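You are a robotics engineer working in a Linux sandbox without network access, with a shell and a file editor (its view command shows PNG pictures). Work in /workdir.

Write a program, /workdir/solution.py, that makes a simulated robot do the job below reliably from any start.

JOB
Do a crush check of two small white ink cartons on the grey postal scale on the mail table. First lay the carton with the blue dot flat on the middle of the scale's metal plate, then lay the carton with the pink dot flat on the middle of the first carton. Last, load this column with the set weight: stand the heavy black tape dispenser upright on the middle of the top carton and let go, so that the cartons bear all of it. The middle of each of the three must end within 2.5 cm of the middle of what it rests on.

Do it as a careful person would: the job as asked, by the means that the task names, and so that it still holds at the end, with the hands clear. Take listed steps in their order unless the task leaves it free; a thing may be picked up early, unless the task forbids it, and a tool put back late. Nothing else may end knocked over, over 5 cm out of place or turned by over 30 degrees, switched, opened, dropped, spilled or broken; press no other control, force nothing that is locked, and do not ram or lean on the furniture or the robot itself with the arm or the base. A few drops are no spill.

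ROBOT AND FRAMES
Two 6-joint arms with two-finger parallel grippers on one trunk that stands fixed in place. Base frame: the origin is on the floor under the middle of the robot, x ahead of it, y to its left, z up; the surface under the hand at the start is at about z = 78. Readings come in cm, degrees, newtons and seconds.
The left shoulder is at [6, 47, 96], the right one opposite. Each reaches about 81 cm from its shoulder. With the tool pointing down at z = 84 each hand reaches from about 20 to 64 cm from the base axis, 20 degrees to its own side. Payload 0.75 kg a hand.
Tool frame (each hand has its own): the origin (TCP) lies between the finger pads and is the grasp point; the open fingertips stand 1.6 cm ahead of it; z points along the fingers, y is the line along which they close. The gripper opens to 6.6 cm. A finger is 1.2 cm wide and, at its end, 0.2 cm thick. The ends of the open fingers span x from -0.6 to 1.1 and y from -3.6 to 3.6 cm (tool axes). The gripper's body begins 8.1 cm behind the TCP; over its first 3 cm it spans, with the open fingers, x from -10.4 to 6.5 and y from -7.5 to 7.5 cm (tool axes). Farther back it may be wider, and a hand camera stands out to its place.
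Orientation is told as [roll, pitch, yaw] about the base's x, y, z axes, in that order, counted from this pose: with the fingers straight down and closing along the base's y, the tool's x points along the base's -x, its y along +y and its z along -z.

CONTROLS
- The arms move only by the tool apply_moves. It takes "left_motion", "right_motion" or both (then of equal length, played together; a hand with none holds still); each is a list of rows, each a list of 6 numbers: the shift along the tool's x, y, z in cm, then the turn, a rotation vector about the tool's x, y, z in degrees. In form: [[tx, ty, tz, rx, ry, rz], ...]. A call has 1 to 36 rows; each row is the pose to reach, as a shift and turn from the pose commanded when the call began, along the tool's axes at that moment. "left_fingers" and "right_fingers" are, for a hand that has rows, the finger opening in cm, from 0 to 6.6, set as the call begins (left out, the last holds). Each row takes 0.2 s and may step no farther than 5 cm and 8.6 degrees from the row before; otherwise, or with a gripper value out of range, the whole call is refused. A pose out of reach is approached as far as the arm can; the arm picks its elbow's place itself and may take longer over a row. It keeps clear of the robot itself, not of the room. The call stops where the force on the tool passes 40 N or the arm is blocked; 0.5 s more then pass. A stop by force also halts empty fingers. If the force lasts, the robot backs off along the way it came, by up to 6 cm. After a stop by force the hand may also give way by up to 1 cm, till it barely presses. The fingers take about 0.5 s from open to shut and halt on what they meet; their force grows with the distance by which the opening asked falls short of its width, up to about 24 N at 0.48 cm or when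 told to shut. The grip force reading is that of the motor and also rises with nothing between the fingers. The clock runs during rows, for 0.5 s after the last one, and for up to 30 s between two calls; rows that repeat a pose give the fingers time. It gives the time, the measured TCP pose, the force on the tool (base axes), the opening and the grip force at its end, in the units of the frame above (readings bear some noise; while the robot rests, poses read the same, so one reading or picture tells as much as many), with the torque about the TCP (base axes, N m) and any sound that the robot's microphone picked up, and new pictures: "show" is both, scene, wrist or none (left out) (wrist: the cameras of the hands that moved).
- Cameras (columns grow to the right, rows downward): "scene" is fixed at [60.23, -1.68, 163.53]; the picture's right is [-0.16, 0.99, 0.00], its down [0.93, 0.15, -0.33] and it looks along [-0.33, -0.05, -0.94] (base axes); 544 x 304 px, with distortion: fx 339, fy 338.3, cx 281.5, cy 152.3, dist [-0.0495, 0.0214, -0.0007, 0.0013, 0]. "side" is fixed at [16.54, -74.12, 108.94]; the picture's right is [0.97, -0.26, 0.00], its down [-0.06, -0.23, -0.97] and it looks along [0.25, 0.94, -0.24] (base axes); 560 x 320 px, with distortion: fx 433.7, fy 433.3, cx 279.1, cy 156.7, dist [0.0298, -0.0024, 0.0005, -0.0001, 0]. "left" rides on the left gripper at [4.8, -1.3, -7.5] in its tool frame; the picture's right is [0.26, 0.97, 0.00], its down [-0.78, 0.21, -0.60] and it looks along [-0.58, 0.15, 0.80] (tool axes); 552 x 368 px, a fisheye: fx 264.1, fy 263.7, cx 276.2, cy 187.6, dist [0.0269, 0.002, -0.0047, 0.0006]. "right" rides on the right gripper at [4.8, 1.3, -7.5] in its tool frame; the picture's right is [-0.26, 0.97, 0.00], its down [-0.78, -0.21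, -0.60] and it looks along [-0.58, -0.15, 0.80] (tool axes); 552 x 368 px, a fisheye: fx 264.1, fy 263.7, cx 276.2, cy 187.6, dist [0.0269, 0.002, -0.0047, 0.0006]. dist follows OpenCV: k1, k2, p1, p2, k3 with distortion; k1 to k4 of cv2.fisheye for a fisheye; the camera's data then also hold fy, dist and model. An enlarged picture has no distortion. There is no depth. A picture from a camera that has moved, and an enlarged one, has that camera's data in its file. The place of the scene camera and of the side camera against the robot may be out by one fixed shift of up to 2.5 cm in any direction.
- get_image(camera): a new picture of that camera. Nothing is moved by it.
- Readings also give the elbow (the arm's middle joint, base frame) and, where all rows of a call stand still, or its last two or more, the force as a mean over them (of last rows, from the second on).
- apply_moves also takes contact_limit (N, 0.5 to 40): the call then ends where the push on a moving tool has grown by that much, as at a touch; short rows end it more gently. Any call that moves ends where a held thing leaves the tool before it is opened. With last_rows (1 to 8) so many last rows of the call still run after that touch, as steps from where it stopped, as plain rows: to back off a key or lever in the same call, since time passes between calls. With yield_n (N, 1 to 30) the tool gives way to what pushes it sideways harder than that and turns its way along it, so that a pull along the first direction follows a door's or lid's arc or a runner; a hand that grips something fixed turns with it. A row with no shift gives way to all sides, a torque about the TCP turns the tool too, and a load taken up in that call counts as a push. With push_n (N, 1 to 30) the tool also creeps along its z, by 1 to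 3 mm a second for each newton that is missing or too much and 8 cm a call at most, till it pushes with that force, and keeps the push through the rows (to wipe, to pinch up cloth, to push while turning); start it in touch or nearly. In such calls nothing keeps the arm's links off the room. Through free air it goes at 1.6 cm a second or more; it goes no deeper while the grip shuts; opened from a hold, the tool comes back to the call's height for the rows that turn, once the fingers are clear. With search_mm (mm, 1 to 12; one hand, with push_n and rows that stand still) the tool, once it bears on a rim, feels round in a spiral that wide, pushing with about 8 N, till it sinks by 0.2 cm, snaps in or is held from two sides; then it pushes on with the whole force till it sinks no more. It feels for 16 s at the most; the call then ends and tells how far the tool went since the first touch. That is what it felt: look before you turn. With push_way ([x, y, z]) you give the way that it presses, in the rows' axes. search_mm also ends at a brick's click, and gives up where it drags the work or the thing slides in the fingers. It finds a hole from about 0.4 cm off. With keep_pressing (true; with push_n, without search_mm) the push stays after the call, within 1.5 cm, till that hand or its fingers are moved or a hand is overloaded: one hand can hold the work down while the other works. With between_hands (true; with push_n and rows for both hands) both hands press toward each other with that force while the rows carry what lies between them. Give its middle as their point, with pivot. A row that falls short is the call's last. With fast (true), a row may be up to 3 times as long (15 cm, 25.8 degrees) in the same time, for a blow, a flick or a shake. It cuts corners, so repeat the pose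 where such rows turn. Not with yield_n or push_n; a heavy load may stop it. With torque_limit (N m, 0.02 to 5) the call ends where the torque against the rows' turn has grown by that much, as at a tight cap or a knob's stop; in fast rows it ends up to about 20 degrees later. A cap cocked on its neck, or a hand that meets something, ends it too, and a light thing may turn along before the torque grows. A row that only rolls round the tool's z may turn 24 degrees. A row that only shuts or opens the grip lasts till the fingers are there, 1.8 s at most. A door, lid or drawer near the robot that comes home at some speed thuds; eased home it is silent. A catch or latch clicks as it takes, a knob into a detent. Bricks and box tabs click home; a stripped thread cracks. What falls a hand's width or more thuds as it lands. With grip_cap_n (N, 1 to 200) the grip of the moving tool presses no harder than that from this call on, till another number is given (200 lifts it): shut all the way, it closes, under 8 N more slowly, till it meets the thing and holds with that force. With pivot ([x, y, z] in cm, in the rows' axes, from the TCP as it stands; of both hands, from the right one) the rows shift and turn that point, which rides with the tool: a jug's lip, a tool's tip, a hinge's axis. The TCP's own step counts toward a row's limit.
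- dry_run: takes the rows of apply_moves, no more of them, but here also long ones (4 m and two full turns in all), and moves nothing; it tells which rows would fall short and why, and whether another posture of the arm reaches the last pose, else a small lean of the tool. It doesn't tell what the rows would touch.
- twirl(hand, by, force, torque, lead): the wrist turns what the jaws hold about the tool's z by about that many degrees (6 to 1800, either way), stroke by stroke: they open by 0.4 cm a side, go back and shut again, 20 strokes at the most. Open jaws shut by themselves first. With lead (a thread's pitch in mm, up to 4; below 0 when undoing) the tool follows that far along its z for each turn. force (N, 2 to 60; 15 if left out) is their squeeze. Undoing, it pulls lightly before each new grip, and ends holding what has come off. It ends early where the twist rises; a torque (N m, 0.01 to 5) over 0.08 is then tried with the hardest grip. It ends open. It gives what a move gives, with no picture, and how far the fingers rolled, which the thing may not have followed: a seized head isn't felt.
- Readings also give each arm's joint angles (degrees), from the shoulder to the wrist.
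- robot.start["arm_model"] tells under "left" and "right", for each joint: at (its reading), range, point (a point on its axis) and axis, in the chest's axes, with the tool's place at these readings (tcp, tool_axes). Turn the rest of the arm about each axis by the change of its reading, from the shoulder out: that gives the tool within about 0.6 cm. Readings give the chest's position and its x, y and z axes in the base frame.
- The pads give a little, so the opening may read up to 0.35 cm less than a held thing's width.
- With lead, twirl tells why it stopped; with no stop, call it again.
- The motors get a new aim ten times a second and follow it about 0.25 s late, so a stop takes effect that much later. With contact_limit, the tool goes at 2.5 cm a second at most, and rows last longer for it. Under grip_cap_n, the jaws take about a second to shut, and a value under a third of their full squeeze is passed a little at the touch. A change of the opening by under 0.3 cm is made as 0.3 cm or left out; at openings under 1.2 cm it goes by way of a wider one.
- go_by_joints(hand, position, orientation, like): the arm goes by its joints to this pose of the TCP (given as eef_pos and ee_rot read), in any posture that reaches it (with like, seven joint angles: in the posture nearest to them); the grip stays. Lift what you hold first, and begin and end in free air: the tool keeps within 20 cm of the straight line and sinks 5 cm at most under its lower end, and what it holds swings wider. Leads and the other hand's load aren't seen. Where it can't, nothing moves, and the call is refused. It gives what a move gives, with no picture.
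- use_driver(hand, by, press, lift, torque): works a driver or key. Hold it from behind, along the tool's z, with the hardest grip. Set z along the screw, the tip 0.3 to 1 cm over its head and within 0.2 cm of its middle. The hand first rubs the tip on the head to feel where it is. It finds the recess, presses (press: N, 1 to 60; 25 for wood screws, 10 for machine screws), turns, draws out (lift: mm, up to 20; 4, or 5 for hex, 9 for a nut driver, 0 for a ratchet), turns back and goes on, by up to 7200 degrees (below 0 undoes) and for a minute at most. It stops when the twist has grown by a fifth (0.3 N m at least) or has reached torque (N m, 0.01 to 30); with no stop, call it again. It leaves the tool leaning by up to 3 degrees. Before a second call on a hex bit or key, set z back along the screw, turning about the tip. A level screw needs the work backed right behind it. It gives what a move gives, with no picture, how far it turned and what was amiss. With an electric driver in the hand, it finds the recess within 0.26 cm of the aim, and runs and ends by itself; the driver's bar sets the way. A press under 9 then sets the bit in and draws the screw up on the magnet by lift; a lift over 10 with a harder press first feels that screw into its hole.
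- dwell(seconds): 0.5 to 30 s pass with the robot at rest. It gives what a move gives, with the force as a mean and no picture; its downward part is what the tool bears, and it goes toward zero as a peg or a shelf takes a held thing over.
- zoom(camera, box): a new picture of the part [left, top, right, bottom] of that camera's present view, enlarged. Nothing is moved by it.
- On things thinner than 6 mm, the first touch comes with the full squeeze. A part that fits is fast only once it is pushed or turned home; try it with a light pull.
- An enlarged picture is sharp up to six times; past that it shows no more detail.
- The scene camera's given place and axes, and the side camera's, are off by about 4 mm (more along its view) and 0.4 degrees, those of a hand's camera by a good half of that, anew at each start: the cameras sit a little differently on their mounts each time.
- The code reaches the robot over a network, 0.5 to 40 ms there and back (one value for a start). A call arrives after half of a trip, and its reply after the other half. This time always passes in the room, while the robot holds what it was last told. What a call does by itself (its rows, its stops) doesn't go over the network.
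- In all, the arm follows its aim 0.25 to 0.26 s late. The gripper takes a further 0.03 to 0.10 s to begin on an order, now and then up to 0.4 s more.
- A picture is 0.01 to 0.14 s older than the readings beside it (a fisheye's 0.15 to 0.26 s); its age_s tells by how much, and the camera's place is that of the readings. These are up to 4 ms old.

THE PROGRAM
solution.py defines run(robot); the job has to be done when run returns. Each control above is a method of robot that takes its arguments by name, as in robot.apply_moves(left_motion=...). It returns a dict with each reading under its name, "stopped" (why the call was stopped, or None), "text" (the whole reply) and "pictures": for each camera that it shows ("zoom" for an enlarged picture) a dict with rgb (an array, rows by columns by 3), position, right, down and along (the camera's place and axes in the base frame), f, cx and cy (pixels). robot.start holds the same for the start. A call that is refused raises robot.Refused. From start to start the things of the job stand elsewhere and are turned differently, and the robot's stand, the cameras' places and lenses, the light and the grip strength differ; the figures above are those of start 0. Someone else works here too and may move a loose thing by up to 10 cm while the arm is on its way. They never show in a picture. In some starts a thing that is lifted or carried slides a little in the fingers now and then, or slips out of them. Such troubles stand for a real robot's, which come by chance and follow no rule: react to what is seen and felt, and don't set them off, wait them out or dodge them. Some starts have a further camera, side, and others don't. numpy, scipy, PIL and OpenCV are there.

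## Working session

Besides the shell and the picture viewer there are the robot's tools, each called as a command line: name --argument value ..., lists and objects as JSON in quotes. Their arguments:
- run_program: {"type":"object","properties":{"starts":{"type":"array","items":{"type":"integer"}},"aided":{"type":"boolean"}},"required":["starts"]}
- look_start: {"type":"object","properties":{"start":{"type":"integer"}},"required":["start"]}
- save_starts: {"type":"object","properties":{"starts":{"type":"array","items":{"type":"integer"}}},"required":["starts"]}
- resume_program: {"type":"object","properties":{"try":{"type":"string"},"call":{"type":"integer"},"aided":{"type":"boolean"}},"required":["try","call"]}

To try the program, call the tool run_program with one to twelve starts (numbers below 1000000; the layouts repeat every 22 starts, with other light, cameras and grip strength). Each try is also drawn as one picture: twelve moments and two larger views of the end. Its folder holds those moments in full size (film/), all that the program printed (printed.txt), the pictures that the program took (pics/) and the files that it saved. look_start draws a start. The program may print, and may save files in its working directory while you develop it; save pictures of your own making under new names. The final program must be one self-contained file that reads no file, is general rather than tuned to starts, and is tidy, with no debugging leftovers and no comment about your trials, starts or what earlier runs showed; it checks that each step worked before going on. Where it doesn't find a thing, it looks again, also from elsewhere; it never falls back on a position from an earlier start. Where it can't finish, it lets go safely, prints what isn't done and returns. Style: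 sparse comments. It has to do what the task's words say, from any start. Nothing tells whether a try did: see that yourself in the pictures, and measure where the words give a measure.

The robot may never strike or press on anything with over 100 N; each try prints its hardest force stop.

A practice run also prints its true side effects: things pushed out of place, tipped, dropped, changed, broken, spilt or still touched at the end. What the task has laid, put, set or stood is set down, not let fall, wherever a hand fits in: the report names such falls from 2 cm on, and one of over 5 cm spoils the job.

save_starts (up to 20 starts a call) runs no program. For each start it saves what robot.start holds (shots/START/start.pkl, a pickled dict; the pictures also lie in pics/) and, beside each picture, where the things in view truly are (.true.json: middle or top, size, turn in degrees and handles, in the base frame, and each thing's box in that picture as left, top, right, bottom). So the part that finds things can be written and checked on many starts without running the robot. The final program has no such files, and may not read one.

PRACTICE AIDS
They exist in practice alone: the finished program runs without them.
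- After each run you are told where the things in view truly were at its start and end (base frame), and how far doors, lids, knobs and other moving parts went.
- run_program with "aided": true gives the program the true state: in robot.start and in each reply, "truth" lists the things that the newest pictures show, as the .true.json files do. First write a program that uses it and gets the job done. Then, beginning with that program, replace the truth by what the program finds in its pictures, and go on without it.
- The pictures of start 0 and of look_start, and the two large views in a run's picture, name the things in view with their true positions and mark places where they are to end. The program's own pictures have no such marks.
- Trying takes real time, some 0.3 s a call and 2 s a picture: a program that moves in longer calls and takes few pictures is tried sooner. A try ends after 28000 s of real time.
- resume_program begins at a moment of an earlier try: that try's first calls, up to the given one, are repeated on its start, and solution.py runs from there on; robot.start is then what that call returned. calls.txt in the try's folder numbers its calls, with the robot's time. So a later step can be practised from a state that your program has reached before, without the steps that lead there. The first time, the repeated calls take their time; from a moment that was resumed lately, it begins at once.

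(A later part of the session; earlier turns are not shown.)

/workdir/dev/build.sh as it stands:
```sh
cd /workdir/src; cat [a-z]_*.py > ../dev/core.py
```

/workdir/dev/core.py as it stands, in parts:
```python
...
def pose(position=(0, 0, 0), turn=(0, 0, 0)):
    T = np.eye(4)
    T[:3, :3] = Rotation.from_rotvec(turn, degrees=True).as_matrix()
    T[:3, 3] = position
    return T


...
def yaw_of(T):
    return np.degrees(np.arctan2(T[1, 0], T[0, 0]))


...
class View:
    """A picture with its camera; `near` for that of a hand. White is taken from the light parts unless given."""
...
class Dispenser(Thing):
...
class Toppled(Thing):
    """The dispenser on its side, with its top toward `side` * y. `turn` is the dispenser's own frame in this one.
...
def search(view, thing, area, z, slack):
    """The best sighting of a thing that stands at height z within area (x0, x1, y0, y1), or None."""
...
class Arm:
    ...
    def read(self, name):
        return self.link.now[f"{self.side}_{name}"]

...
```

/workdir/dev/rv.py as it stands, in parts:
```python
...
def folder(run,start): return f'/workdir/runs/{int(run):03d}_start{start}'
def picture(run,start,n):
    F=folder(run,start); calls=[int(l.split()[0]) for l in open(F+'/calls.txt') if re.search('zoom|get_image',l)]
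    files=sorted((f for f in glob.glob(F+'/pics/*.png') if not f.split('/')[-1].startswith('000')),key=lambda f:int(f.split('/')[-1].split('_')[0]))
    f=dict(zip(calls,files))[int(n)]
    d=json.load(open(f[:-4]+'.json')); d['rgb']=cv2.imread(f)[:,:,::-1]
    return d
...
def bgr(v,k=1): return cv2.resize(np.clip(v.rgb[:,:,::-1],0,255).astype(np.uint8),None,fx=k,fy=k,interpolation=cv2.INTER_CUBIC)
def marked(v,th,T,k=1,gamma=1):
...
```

```bash
cd /workdir/dev; for s in 12 1; do tail -14 ../runs/041_start$s/log.txt | cut -c1-120 | grep -v "z8[2-9]"; done; cat > /tmp/v3.py <<'E'
from rv import *
import re
D=Dispenser('d'); S=[Toppled(D,s) for s in (1,-1)]
ims=[]
for run,s in ((41,12),(41,1)):
    n=int(re.findall(r'#(\d+) zoom',open(folder(run,s)+'/log.txt').read())[-1])
    v=View(picture(run,s,n)); best=None
    for t in S:
        seen=search(v,t,(20,60,-35,10),78,FROM_SCENE)
        print(s,t.side,None if seen is None else (seen.pose[:3,3],round(yaw_of(seen.pose)),np.round([seen.quality,seen.mark,seen.rim,seen.tint,seen.shown],2)))
        if seen and (best is None or seen.rim>best[0].rim): best=seen,t
    ims.append(np.vstack([cv2.resize(bgr(v),(700,420)),cv2.resize(marked(v,best[1],best[0].pose) if best else bgr(v),(700,420))]))
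cv2.imwrite('/tmp/m.png',np.hstack(ims))
E
PYTHONPATH=/workdir/dev:$PYTHONPATH python3 /tmp/v3.py
```

```text
    search tape dispenser z78.0: (65.3,-22.5,78.0 y172 t0.0) m0.28 r0.25 s1.00  TRUE(37.6,-7.5,77.3 y0 t90)@108
  #109 zoom {'camera': 'scene', 'box': [135, 72, 331, 254]}
    search tape dispenser z78.0: (23.0,-8.1,78.0 y-106 t0.0) m0.47 r0.37 s1.00  TRUE(37.6,-7.5,77.3 y0 t90)@109
    search tape dispenser z78.0: (23.0,-10.4,78.0 y152 t0.0) m0.60 r0.40 s1.00  TRUE(37.6,-7.5,77.3 y0 t90)@109
real 305s
    search tape dispenser z78.0: (36.2,-13.2,77.8 y175 t0.1) m0.66 r0.32 s1.00  TRUE(36.3,-12.0,77.3 y-16 t90)@137
  #138 zoom {'camera': 'scene', 'box': [161, 65, 373, 274]}
    search tape dispenser z78.0: (38.9,-7.4,77.9 y144 t0.0) m0.44 r0.60 s1.00  TRUE(36.3,-12.0,77.3 y-16 t90)@138
    search tape dispenser z78.0: (37.5,-8.3,78.4 y-15 t0.1) m0.87 r0.50 s1.00  TRUE(36.3,-12.0,77.3 y-16 t90)@138
real 368s
12 1 (array([ 24.8 , -12.55,  78.  ]), -77, array([0.  , 0.54, 0.35, 0.  , 1.  ]))
12 -1 (array([ 22.39, -12.74,  78.08]), 147, array([0.  , 0.66, 0.34, 0.  , 1.  ]))
1 1 (array([28.3 , -7.81, 78.06]), -173, array([0.23, 0.8 , 0.35, 0.84, 1.  ]))
1 -1 (array([35.3 , -8.16, 78.43]), -15, array([0.39, 0.87, 0.52, 0.86, 1.  ]))
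```

View /tmp/m.png

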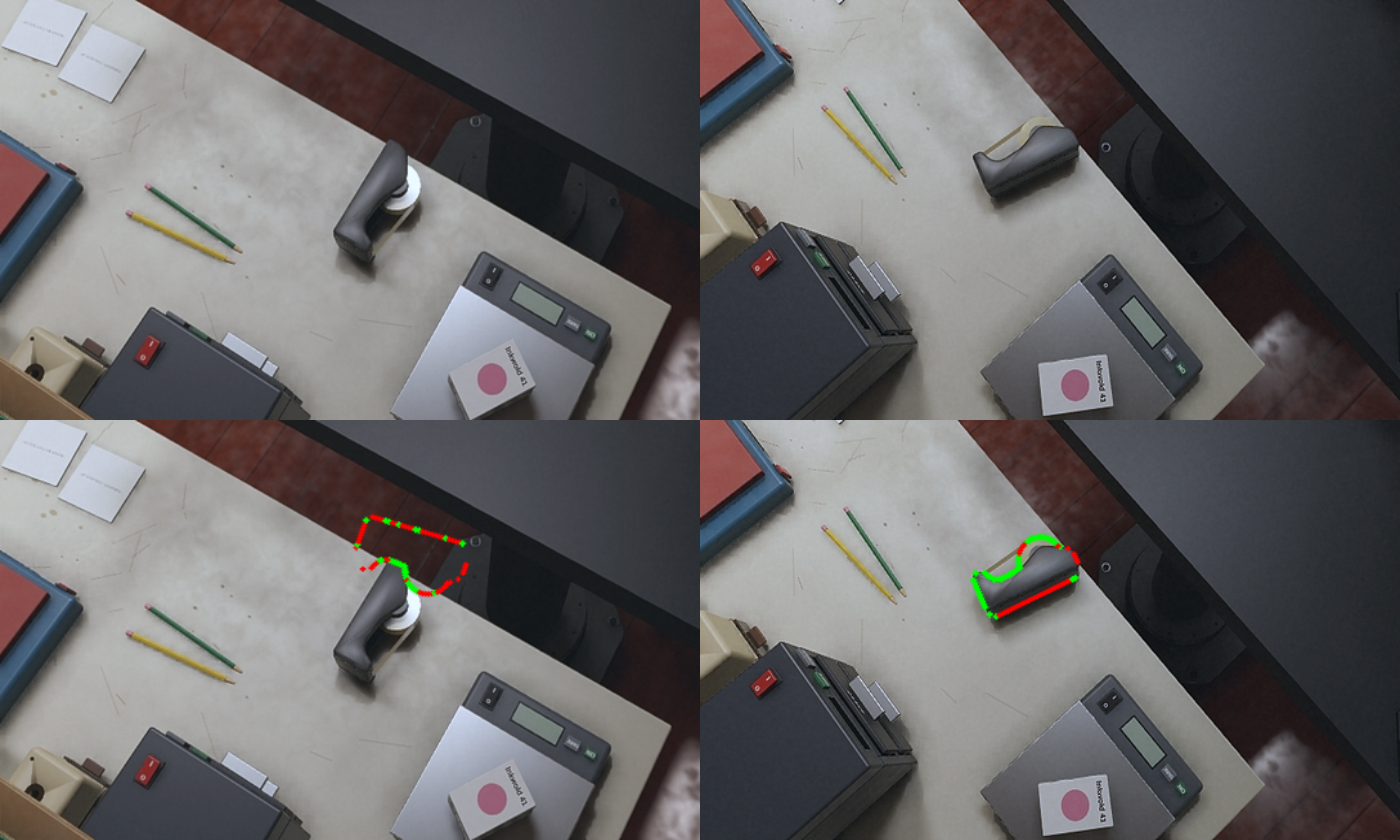

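```bash
cd /workdir; ls; ls dev; cat solution.py; wc -l src/*.py dev/core.py
```

```text
dev
pics
runs
shots
solution.py
src
start0
__pycache__
build.sh
cam.py
collect.py
core.py
core_safe1.py
data.py
dset.pkl
dviews.pkl
dviews.py
e1.py
ed.py
ex.sh
exp.py
exp2.py
exp3.py
exp4.py
kin.py
lg.sh
lib0.py
m1.png
m2.png
mkset.py
mont.py
mp.py
override.py
override_push.py
override_swing.py
rv.py
src_ctx1
src_ctx3
src_ctx4
src_ctx5
src_ctx6
src_ctx7
src_ctx8
summ.py
t0.py
t1.py
t2.py
t3.py
t4.py
t5.py
t6.py
t7.py
t_d.py
t_ds.py
t_lay.py
t_load.py
t_plan.py
t_plan2.py
t_sc.py
t_sc2.py
t_scene.py
t_white.py
t_white2.py
t_wr.py
util.py
wrap.py
import sys; sys.path.insert(0,'/workdir/dev'); from wrap import run
   139 src/a_geom.py
    96 src/b_view.py
   336 src/c_things.py
   158 src/d_find.py
   321 src/e_arm.py
   276 src/f_plan.py
   547 src/g_job.py
  1873 dev/core.py
  3746 total
```

```bash
cd /workdir/dev; mv override.py override_topple.py; cat wrap.py; sh build.sh; sed -n 1,420p core.py
```

```text
"""dev wrapper: logs what the core does, next to the truth where there is any"""
import sys,time,pickle,traceback,builtins
import numpy as np, core
from core import *
from util import tpose
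np.set_printoptions(precision=2,suppress=True,linewidth=200)
TN={'blue carton':'cyan ink box','pink carton':'magenta ink box','tape dispenser':'tape dispenser','scale':'postal scale pan'}
LOG=[None]; ST={'n':0,'truth':{}, 'depth':0,'t':0}
def log(*a): print(*a,file=LOG[0],flush=True)
def ps(T): return 'None' if T is None else f"({T[0,3]:.1f},{T[1,3]:.1f},{T[2,3]:.1f} y{yaw_of(T):.0f} t{tilt_of(T):.1f})"
def tr(name):
    t=ST['truth'].get(TN.get(name))
    if not t: return ''
    T=tpose(t); return f" TRUE({T[0,3]:.1f},{T[1,3]:.1f},{T[2,3]:.1f} y{yaw_of(T):.0f} t{t.get('tilt',0)})@{t['_n']}"
def hook(owner,name,after=None,before=None):
    f=getattr(owner,name)
    def g(*a,**k):
        if before: before(*a,**k)
        r=f(*a,**k)
        if after: after(r,*a,**k)
        return r
    setattr(owner,name,g)
def called(r,link,name,**k):
    ST['n']+=1; ST['t']=link.now['time']
    for t in r.get('truth',[]) or []: t['_n']=ST['n']; ST['truth'][t['name']]=t
    side='left' if 'left_motion' in k or k.get('hand')=='left' or k.get('camera')=='left' else 'right'
    if name in('zoom','get_image'): log(f"  #{ST['n']} {name} {k}"); return
    n=link.now
    log(f"  #{ST['n']} {n['time']:.1f}s {side[0]} {len(k.get(side+'_motion',[]))}r {np.array(n[side+'_eef_pos'])} F{np.array(n[side+'_ft_force'])} o{n[side+'_opening']:.2f} d{REACH-[a for a in JOB[0].arms if a.side==side][0].spare(tool_pose(n[side+'_eef_pos'],n[side+'_ee_rot'])):.0f}",r['stopped'] or '', *[l for l in r['text'].split('\n') if 'sound' in l.lower() or 'hear' in l.lower() or 'as far' in l])
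def searching(*a,**k): ST['depth']+=1
def searched(r,view,thing,area,z,*a,**k):
    ST['depth']-=1
    log(f"    search {thing.name} z{z:.1f}:",'None' if r is None else f"{ps(r.pose)} m{r.mark:.2f} r{r.rim:.2f} s{r.shown:.2f}",tr(thing.name))
def fitted(r,view,thing,*a,**k):
    if ST['depth']==0 and getattr(thing,'name','') in TN: log(f"    fit {thing.name}: {ps(r.pose)} m{r.mark:.2f} r{r.rim:.2f} s{r.shown:.2f}",tr(thing.name))
def bestfitted(r,view,thing,*a,**k):
    ST['depth']-=1
    if ST['depth']==0: log(f"    best {thing.name}:",'None' if r is None else f"{ps(r.pose)} m{r.mark:.2f} r{r.rim:.2f} t{r.tint:.1f} s{r.shown:.2f}",tr(thing.name))
def planned(m,job,*a):
    T=m.grip; tip=apply(T,TIP)
    log(f"plan {m.kind} {m.thing.name} {m.arm.side} x{tip[0]:.1f} z{tip[2]:.1f} p{np.degrees(np.arccos(-T[2,2])):.0f} h{yaw_of(T@TOOL_DOWN):.0f} c{m.cost:.1f} from {ps(m.thing.pose)} to {ps(m.goal)}")
VIEWS=[]
def looked(v,arm,*a):
    VIEWS.append(dict(n=ST['n'],side=arm.side,tool=arm.tool,axes=v.axes,position=v.position,opening=arm.read('opening'),load=arm.load and arm.load.name,held=arm.held,truth=dict(ST['truth']),poses={t.name:t.pose for t in JOB[0].room.things}))
JOB=[None]
def install():
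    hook(Link,'call',called); hook(core,'search',searched,searching); hook(core,'search_aslant',searched,searching); hook(core,'fit',fitted); hook(core,'best_fit',bestfitted,searching); hook(Job,'plan',planned); hook(Arm,'look',looked)
    hook(Job,'__init__',lambda r,job,*a: JOB.__setitem__(0,job))
    hook(Arm,'straighten',lambda r,arm,*a: log('    error',arm.side,arm.error[3:],'->',ps(r),'mount',arm.mount[:3,3],f'{arm.mount_quality:.2f}'))
    hook(Job,'measure_load',lambda r,arm,*a: log('    load',r,'moved',(arm.held-ST['held'])[:3,3],turn_of(arm.held@inv(ST['held']))),lambda arm,*a: ST.__setitem__('held',arm.held)); Job.measure_load=staticmethod(Job.measure_load)
    hook(Arm,'touch_down',lambda r,arm,target,*a: log('    touch',r,f'{arm.tool[2,3]-target[2,3]:.2f}','miss',arm.miss(target),'lag',arm.lag.round(1).tolist()))
    hook(Arm,'fingers',None,lambda arm,o,**k: log('  fingers',o))
    for n in ('survey','find_plate','approach','line_up','take','set_down','pull','recover','check_support','lift','put_aside','lower_and_let_go','finish'):
        hook(Job,n,None,lambda *a,n=n,**k: log(n.upper()))
    core.print=lambda *a: (log('PRINT',*a),builtins.print(*a))
def run(robot):
    LOG[0]=open('log.txt','w'); ST.update(n=0,truth={},depth=0); VIEWS.clear()
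    if not getattr(core,'_hooked',0): install(); core._hooked=1
    for t in robot.start.get('truth',[]) or []: t['_n']=0; ST['truth'][t['name']]=t
    t0=time.time()
    try: core.run(robot)
    except Exception: traceback.print_exc(limit=-3); log(traceback.format_exc())
    pickle.dump(VIEWS,open('views.pkl','wb'))
    log(f"real {time.time()-t0:.0f}s"); LOG[0].close()
import os
if os.path.exists('/workdir/dev/override.py'): exec(open('/workdir/dev/override.py').read())
"""Crush check: stack two ink cartons on the postal scale and load them with the tape dispenser.

Lengths are in cm, angles in degrees, poses are 4x4 matrices. The frame of a thing has its
origin under its middle, x along its length and z up.
"""
import copy
from contextlib import suppress
from itertools import product

import cv2
import numpy as np
from scipy.spatial.transform import Rotation

TABLE = 78.0
UP = np.array([0.0, 0.0, 1.0])
TOOL_DOWN = np.diag([-1.0, 1.0, -1.0, 1.0])
TIP = np.array([0.35, 0.0, 1.55])
PADS = np.array([0.35, 0.0, 0.6])


# ---------------------------------------------------------------- geometry

def pose(position=(0, 0, 0), turn=(0, 0, 0)):
    T = np.eye(4)
    T[:3, :3] = Rotation.from_rotvec(turn, degrees=True).as_matrix()
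    T[:3, 3] = position
    return T


def flat(x, y, z, yaw):
    return pose((x, y, z), (0, 0, yaw))


def fingers_at(x, y, z, heading, pitch):
    """The tool pose with its fingertips at a point, leaning forward along the heading."""
    return flat(x, y, z, heading) @ pose(turn=(0, -pitch, 0)) @ TOOL_DOWN @ pose(-TIP)


def pitch_of(tool):
    return np.degrees(np.arcsin(-tool[2, 0]))


def leaning(tool, pitch):
    return fingers_at(*apply(tool, TIP), yaw_of(tool @ TOOL_DOWN), pitch)


def raised(T, height):
    return pose((0, 0, height)) @ T


def inv(T):
    return np.linalg.inv(T)


def apply(T, points):
    return np.asarray(points, float) @ T[:3, :3].T + T[:3, 3]


def unit(v):
    return v / (np.linalg.norm(v, axis=-1, keepdims=True) + 1e-12)


def turn_of(R):
    return Rotation.from_matrix(R[:3, :3]).as_rotvec(degrees=True)


def yaw_of(T):
    return np.degrees(np.arctan2(T[1, 0], T[0, 0]))


def tilt_of(T):
    return np.degrees(np.arccos(np.clip(T[2, 2], -1, 1)))


def levelled(T, z=None):
    return flat(T[0, 3], T[1, 3], T[2, 3] if z is None else z, yaw_of(T))


def apart(A, B):
    return np.linalg.norm(A[:2, 3] - B[:2, 3])


def level_shift(A, B):
    """The shift that brings B under or over A."""
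    return pose((A - B)[:3, 3] * (1, 1, 0))


def nudged(T, step):
    """T shifted by step[:3] and turned about its own origin by step[3:], in base axes."""
    N = pose(turn=step[3:]) @ T
    N[:3, 3] = T[:3, 3] + step[:3]
    return N


def difference(A, B):
    """The step for which nudged(B, step) is A."""
    return np.r_[A[:3, 3] - B[:3, 3], turn_of(A[:3, :3] @ B[:3, :3].T)]


def between(A, B, shares):
    step = difference(B, A)
    return [nudged(A, step * share) for share in shares]


def wrapped(angle, period=360):
    return (angle + period / 2) % period - period / 2


def round_about(T, size):
    x, y = T[:2, 3]
    return x - size, x + size, y - size, y + size


def box_points(low, high, spacing=1.3):
    axes = [np.linspace(a, b, int((b - a) / spacing) + 2) for a, b in zip(low, high)]
    grid = np.stack(np.meshgrid(*axes), -1).reshape(-1, 3)
    return grid[box_distance(grid, low, high) > -1e-6]


def box_distance(points, low, high):
    d = np.maximum(np.asarray(low) - points, points - np.asarray(high))
    return np.linalg.norm(np.maximum(d, 0), axis=-1) + np.minimum(d.max(-1), 0)


def along(corners, spacing):
    """Evenly spaced points of a polyline, and its tangents there."""
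    corners = np.asarray(corners, float)
    points, tangents = [], []
    for a, b in zip(corners[:-1], corners[1:]):
        n = max(1, round(np.linalg.norm(b - a) / spacing))
        points.append(a + (b - a) * ((np.arange(n) + 0.5) / n)[:, None])
        tangents.append(np.tile(unit(b - a), (n, 1)))
    return np.vstack(points), np.vstack(tangents)


def rectangle(x0, x1, y0, y1, z):
    return [(x0, y0, z), (x1, y0, z), (x1, y1, z), (x0, y1, z), (x0, y0, z)]


# ---------------------------------------------------------------- pictures

class View:
    """A picture with its camera; `near` for that of a hand. White is taken from the light parts unless given."""

    def __init__(self, picture, near=False, white=None):
        self.near = near
        self.rgb = np.asarray(picture["rgb"], np.float32)
        u, _, v = np.linalg.svd(np.array([picture[k] for k in ("right", "down", "along")], float).T)
        self.axes, self.position = u @ v, np.array(picture["position"], float)
        self.focal = np.array([picture["f"], picture.get("fy", picture["f"])])
        self.centre = np.array([picture["cx"], picture["cy"]])
        self.fisheye = picture.get("model") == "fisheye"
        self.dist = np.array(picture.get("dist", np.zeros(5)), float)
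        self.open = np.zeros(self.rgb.shape[:2], np.uint8)
        self.open[3:-3, 3:-3] = 1
        if self.fisheye:
            v, u = np.indices(self.open.shape)
            self.open[np.hypot(u - self.centre[0], v - self.centre[1]) > 1.07 * self.focal[0]] = 0
        self.past_fingers, self.to_tool, self.opening = np.ones_like(self.open), np.eye(4), 0.0
        if white is None:
            grey = self.rgb.mean(-1)
            light = self.rgb[(grey > np.percentile(grey, 70)) & (self.rgb.max(-1) < 254)]
            white = np.median(light, 0) if len(light) > 500 else np.ones(3)
        self.white = white
        self.rgb = self.rgb * (white.mean() / white).astype(np.float32)

    def project(self, points):
        x, y, z = np.moveaxis((np.asarray(points, float) - self.position) @ self.axes, -1, 0)
        if self.fisheye:
            r = np.hypot(x, y) + 1e-9
            t = np.minimum(np.arctan2(r, z), 1.5)
            gain = t * np.polyval(np.r_[self.dist[3::-1], 1], t * t) / r
            return np.stack([x * gain, y * gain], -1) * self.focal + self.centre
        z = np.maximum(z, 0.1)
        x, y = np.clip(x / z, -3, 3), np.clip(y / z, -3, 3)
        k1, k2, p1, p2, k3 = self.dist
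        r2 = x * x + y * y
        gain = 1 + r2 * (k1 + r2 * (k2 + r2 * k3))
        return np.stack([x * gain + 2 * p1 * x * y + p2 * (r2 + 2 * x * x),
                         y * gain + 2 * p2 * x * y + p1 * (r2 + 2 * y * y)], -1) * self.focal + self.centre

    def colours(self, pixels):
        return cv2.remap(self.rgb, pixels.astype(np.float32), None, cv2.INTER_LINEAR, borderMode=cv2.BORDER_REPLICATE)

    def shows(self, pixels, points=None):
        """Whether the pixels are in view. The fingers hide none of the given points that lie between them."""
        u, v = np.moveaxis(np.rint(pixels).astype(int), -1, 0)
        at = np.clip(v, 0, self.open.shape[0] - 1), np.clip(u, 0, self.open.shape[1] - 1)
        past = self.past_fingers[at] > 0
        if points is not None:
            past |= abs(apply(self.to_tool, points)[..., 1]) < self.opening / 2 - 0.5
        return past & (self.open[at] > 0)

    def sample(self, points):
        """The median colour at those of the points that are in view."""
        pixels = self.project(points)
        pixels = pixels[self.shows(pixels, points)]
        return np.median(self.colours(pixels[None])[0], 0) if len(pixels) else np.zeros(3)

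    def hide(self, mask, corners):
        """Clear the part of a mask that a convex body covers."""
        corners = np.asarray(corners, float)
        t = np.linspace(0, 1, 5)[:, None, None, None]
        pixels = self.project((corners[:, None] * t + corners[None] * (1 - t)).reshape(-1, 3))
        hull = cv2.convexHull(np.rint(pixels).astype(np.int32))
        cv2.fillConvexPoly(mask, hull, 0)
        cv2.polylines(mask, [hull], True, 0, 8)

    def hide_fingers(self, tool, opening):
        self.to_tool, self.opening = inv(tool), opening
        for side in (-1, 1):
            root = [(x, side * (opening / 2 + 0.5), -7) for x in (-2.5, 2.5)]
            self.hide(self.past_fingers, apply(tool, finger_points(side, opening, (0, 5.7)) + root))

    def without(self, bodies):
        view = copy.copy(self)
        view.open = self.open.copy()
        for corners in bodies:
            view.hide(view.open, corners)
        return view

    def move(self, T):
        self.axes, self.position = T[:3, :3] @ self.axes, apply(T, self.position)
        self.to_tool = self.to_tool @ inv(T)

    def box_round(self, points, margin=12):
        pixels = self.project(points)
        size = self.open.shape[::-1]
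        box = np.clip([pixels.min(0) - margin, pixels.max(0) + margin], 0, size).astype(int)
        return box.ravel().tolist() if (box[1] - box[0]).min() > 20 else None

    def pixels_per_cm(self, point):
        return self.focal[0] / np.linalg.norm(point - self.position)


# ---------------------------------------------------------------- the things

ANY = (0.0, 0.0, 0.0)
DARKER = (-1 / 3, -1 / 3, -1 / 3)
LIGHTER = (1 / 3, 1 / 3, 1 / 3)
YELLOWER = (0.5, 0.5, -1.0)


class Edges:
    """Points on edges of a thing; `inner` is the colour that the inner side has more of."""

    def __init__(self, name, points, tangents, outward, inner, weight=1.0):
        self.name, self.points, self.tangents, self.outward = name, points, tangents, outward
        self.inner, self.weight = inner, weight

    def only(self, keep):
        return Edges(self.name, self.points[keep], self.tangents[keep], self.outward[keep], self.inner, self.weight)


def painted(name, corners, spacing, inner, weight=1.0):
    """The border of a patch on a top face, given anticlockwise."""
    points, tangents = along(corners, spacing)
    return Edges(name, points, tangents, np.cross(tangents, UP), inner, weight)


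class Thing:
    """A known shape. `pose` is where it was last seen; `lost` tells that it has to be looked for.

    Its edges may be out by `blur` pixels. A sighting counts from the quality `sure` on.
    A thing to be carried has `holds` (the tool's pose on it, with a cost), the height `lip` that the
    fingertips pass, the reach that the arm should have to `spare`, and the `swings` it may make in the fingers.
    """
    sure, certain, blur = 0.55, 0.85, 1.0
    reaches = (0.9, 0.7, 0.5, 0.35, 0.25, 0.15, 0.15)
    mark_at = 0.0

    def __init__(self, name):
        self.name, self.pose, self.lost, self.fell = name, None, True, False

    def tint(self, view, T):
        """From 0 to 1: whether the picture has the thing's colours at this pose."""
        return 1.0

    def clear(self, points, eye):
        """Whether the lines of sight through the points miss the thing."""
        steps = np.sinh(np.linspace(-3, 3, 31))
        return self.distance(points[:, None] + unit(points - eye)[:, None] * steps[:, None]).min(1) > 0

    def outline(self, name, lines, radius, eye, inner, weight=1.0, knobs=()):
        """The parts of rounded edges and corners (knobs) that stand against the background."""
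        points, tangents = (np.vstack(part) for part in zip(*(along(line, 0.5) for line in lines)))
        across = np.abs((unit(points - eye) * tangents).sum(1)) < 0.85
        points, side = points[across], unit(np.cross(tangents, points - eye))[across]
        points, outward = np.vstack([points, points]), np.vstack([side, -side])
        for knob in knobs:
            a = np.arange(12)[:, None] * np.pi / 6
            u = unit(np.cross(knob - eye, (0.3, 0.9, 0.1)))
            outward = np.vstack([outward, u * np.cos(a) + np.cross(unit(knob - eye), u) * np.sin(a)])
            points = np.vstack([points, np.tile(knob, (12, 1))])
        points = points + radius * outward
        edges = Edges(name, points, np.cross(outward, unit(points - eye)), outward, inner, weight)
        return edges.only(self.clear(points + 0.08 * outward, eye))

    def hull(self, spacing=99):
        x, y, z = self.size
        return box_points((-x / 2, -y / 2, 0), (x / 2, y / 2, z), spacing)

    def top(self):
        return self.pose @ pose((0, 0, self.size[2]))

    def off(self, T, height):
        """A pose moved away from the thing along its upright axis."""
        return pose(height * self.pose[:3, 2]) @ T

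    def surroundings(self, size):
        """The area round its mark."""
        return round_about(self.pose @ pose((self.mark_at, 0, 0)), size)

    def under(self, point):
        return (abs(apply(inv(self.pose), point)[:2]) < np.array(self.size[:2]) / 2).all()


class Dot:
    """The coloured dot of a carton by itself."""
    reaches, blur = (1.0, 0.6, 0.3), 1.0

    def __init__(self, colour):
        a = np.linspace(0, 2 * np.pi, 49)
        self.colour = np.float32(colour)
        inner = 0.7 * np.maximum(self.colour, 0) - (0, 1, 0)
        self.circle = painted("mark", np.c_[1.8 * np.cos(a), 1.8 * np.sin(a), np.full(49, 2.4)], 1, inner)

    def edges(self, eye):
        return [self.circle]

    def tint(self, view, T):
        inside, outside = (view.sample(apply(T, self.circle.points * (k, k, 1))) for k in (0.65, 1.35))
        return np.clip(np.log((inside + 20) / (outside + 20)) @ self.colour / (0.08 if view.near else 0.03), 0, 1)


class Carton(Thing):
    size = (9.0, 6.0, 2.4)
    mark_height = 2.4
    lip, look_height, spare, heavy = 2.4, 3.0, 2.5, False
    swings = (12, -12, 25, -25, 40, -40)
    holds = [(flat(0, 0, 0, heading) @ fingers_at(x, 0, z, 0, pitch), 0.9 * abs(x - 0.3) + (z - 0.6) + ((pitch - 18) / 20) ** 2)
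             for x, z, heading, pitch in product((0.3, -0.3, -1.1, -2, 1.1, 2), (0.6, 1.0), (0, 180), (10, 20, 28, 35))]

    def __init__(self, name, colour):
        super().__init__(name)
        self.dot = Dot(colour)
        self.tint = self.dot.tint

    def distance(self, points):
        return box_distance(points, (-4.5, -3, 0), (4.5, 3, 2.4))

    def edges(self, eye):
        foot = [rectangle(-4.5, 4.5, -3, 3, 0)]
        return [self.dot.circle,
                painted("rim", rectangle(-4.5, 4.5, -3, 3, 2.4), 0.35, ANY),
                self.outline("foot", foot, 0, eye, ANY, 0.2)]

    def likeness(self, plan):
        """How much each place of a plan view looks like the thing, and how it would be turned."""
        light = np.log(plan.rgb + 20)
        disc = plan.mean(light, lambda x, y: np.hypot(x, y) < 1.45)
        ring = [plan.mean(light, lambda x, y: (abs(np.hypot(x, y) - 2.45) < 0.3) & (np.cos(np.arctan2(y, x) - a) > 0.8))
                for a in np.arange(6) * np.pi / 3]
        darker = np.sort((ring - disc)[..., 1], 0)
        tinted = np.sort((disc - ring) @ self.dot.colour, 0)
        even = darker[1] - 0.5 * (darker[-2] - darker[1])
        return np.sqrt(np.clip(even, 0, 0.5) * np.clip(tinted[1], 0, 0.5)), np.zeros_like(even)

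    def guesses(self, view, mark, slack):
        """Poses to try, given the likely pose of the thing's mark."""
        dot = fit(view, self.dot, mark, mark, (3, 3, slack[2], 0.1, 0.1, 0.1))
        first = 0 if self.pose is None else yaw_of(self.pose)
        return [flat(*dot.pose[:3, 3], first + turn) for turn in range(0, 180, 20) if dot.mark > 0.4]


class Tape:
    """The yellow tape of the dispenser by itself."""
    reaches, blur = (2.5, 1.8, 1.2, 0.8, 0.5), 1.0

    def __init__(self, dispenser):
        self.edges, self.tint = dispenser.tape_edges, dispenser.tint


class Dispenser(Thing):
    size = (15.0, 5.8, 7.2)
    sure, certain, blur = 0.56, 0.8, 2.0
    mark_height = 6.5
    lip, look_height, spare, heavy = 4.3, 7.3, 5.5, True
    swings = ()
    # From the cutter's end, a leaning hand has the cutter right in front of its camera.
    holds = [(fingers_at(x, 0, z, heading, pitch), 1.2 * abs(x - 0.4) + 0.8 * (z - 0.7) + (0.15 if heading else 0.02) * abs(pitch - 12))
             for x, z, heading, pitch in product((0.4, -0.4, 1.2), (0.7, 1.3, 2.0), (0, 180), (4, 12, 20, 28, 35))]
    half, rounding = 2.88, 0.5
    wall = np.array([(-7.0, 0.5), (-7.0, 2.26), (-6.5, 3.07), (-5.2, 3.86), (-4.0, 4.56), (-3.2, 4.71),
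                     (-2.4, 4.41), (-1.4, 3.96), (-0.3, 3.43), (1.0, 3.08), (2.3, 2.92), (3.7, 2.82),
                     (5.0, 3.3), (5.75, 4.3), (6.15, 5.25), (7.0, 5.25), (7.0, 0.5)])
    roll = (-2.75, 3.89, 3.33)
    tape_end = (6.6, 5.8)
    tape_half = 0.99

    def distance(self, points):
        x, y, z = np.moveaxis(points, -1, 0)
        top = self.wall[1:-1]
        slope = np.interp(x, (top[1:, 0] + top[:-1, 0]) / 2, np.diff(top[:, 1]) / np.diff(top[:, 0]))
        above = (z - np.interp(x, *top.T)) / np.hypot(1, slope)
        r = self.rounding
        d = np.stack([abs(x) - self.wall[-1, 0], abs(y) - self.half + r, np.maximum(above, self.wall[0, 1] - z)], -1)
        body = np.linalg.norm(np.maximum(d, 0), axis=-1) + np.minimum(d.max(-1), 0) - r
        from_hub = np.hypot(x - self.roll[0], z - self.roll[1])
        roll = np.maximum(from_hub - self.roll[2], abs(y) - self.tape_half)
        hub = np.maximum(from_hub - 1.5, abs(y) - 2.3)
        return np.minimum(body, np.minimum(roll, hub))

    def tape(self, y, eye):
        """Those points along the tape, from the cutter back over the roll, that face the eye; and their tangents."""
        (cx, cz, r), (ex, ez) = self.roll, self.tape_end
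        a = np.linspace(np.arctan2(ez - cz, ex - cx) + np.arccos(r / np.hypot(ex - cx, ez - cz)), 3.0, 14)
        path = np.vstack([[ex, ez], np.c_[cx + r * np.cos(a), cz + r * np.sin(a)]])
        spacing = np.clip(0.03 * (np.hypot(eye[0] - cx, eye[2] - cz) - r), 0.08, 0.35)
        points, tangents = along(np.insert(path, 1, y, axis=1), spacing)
```

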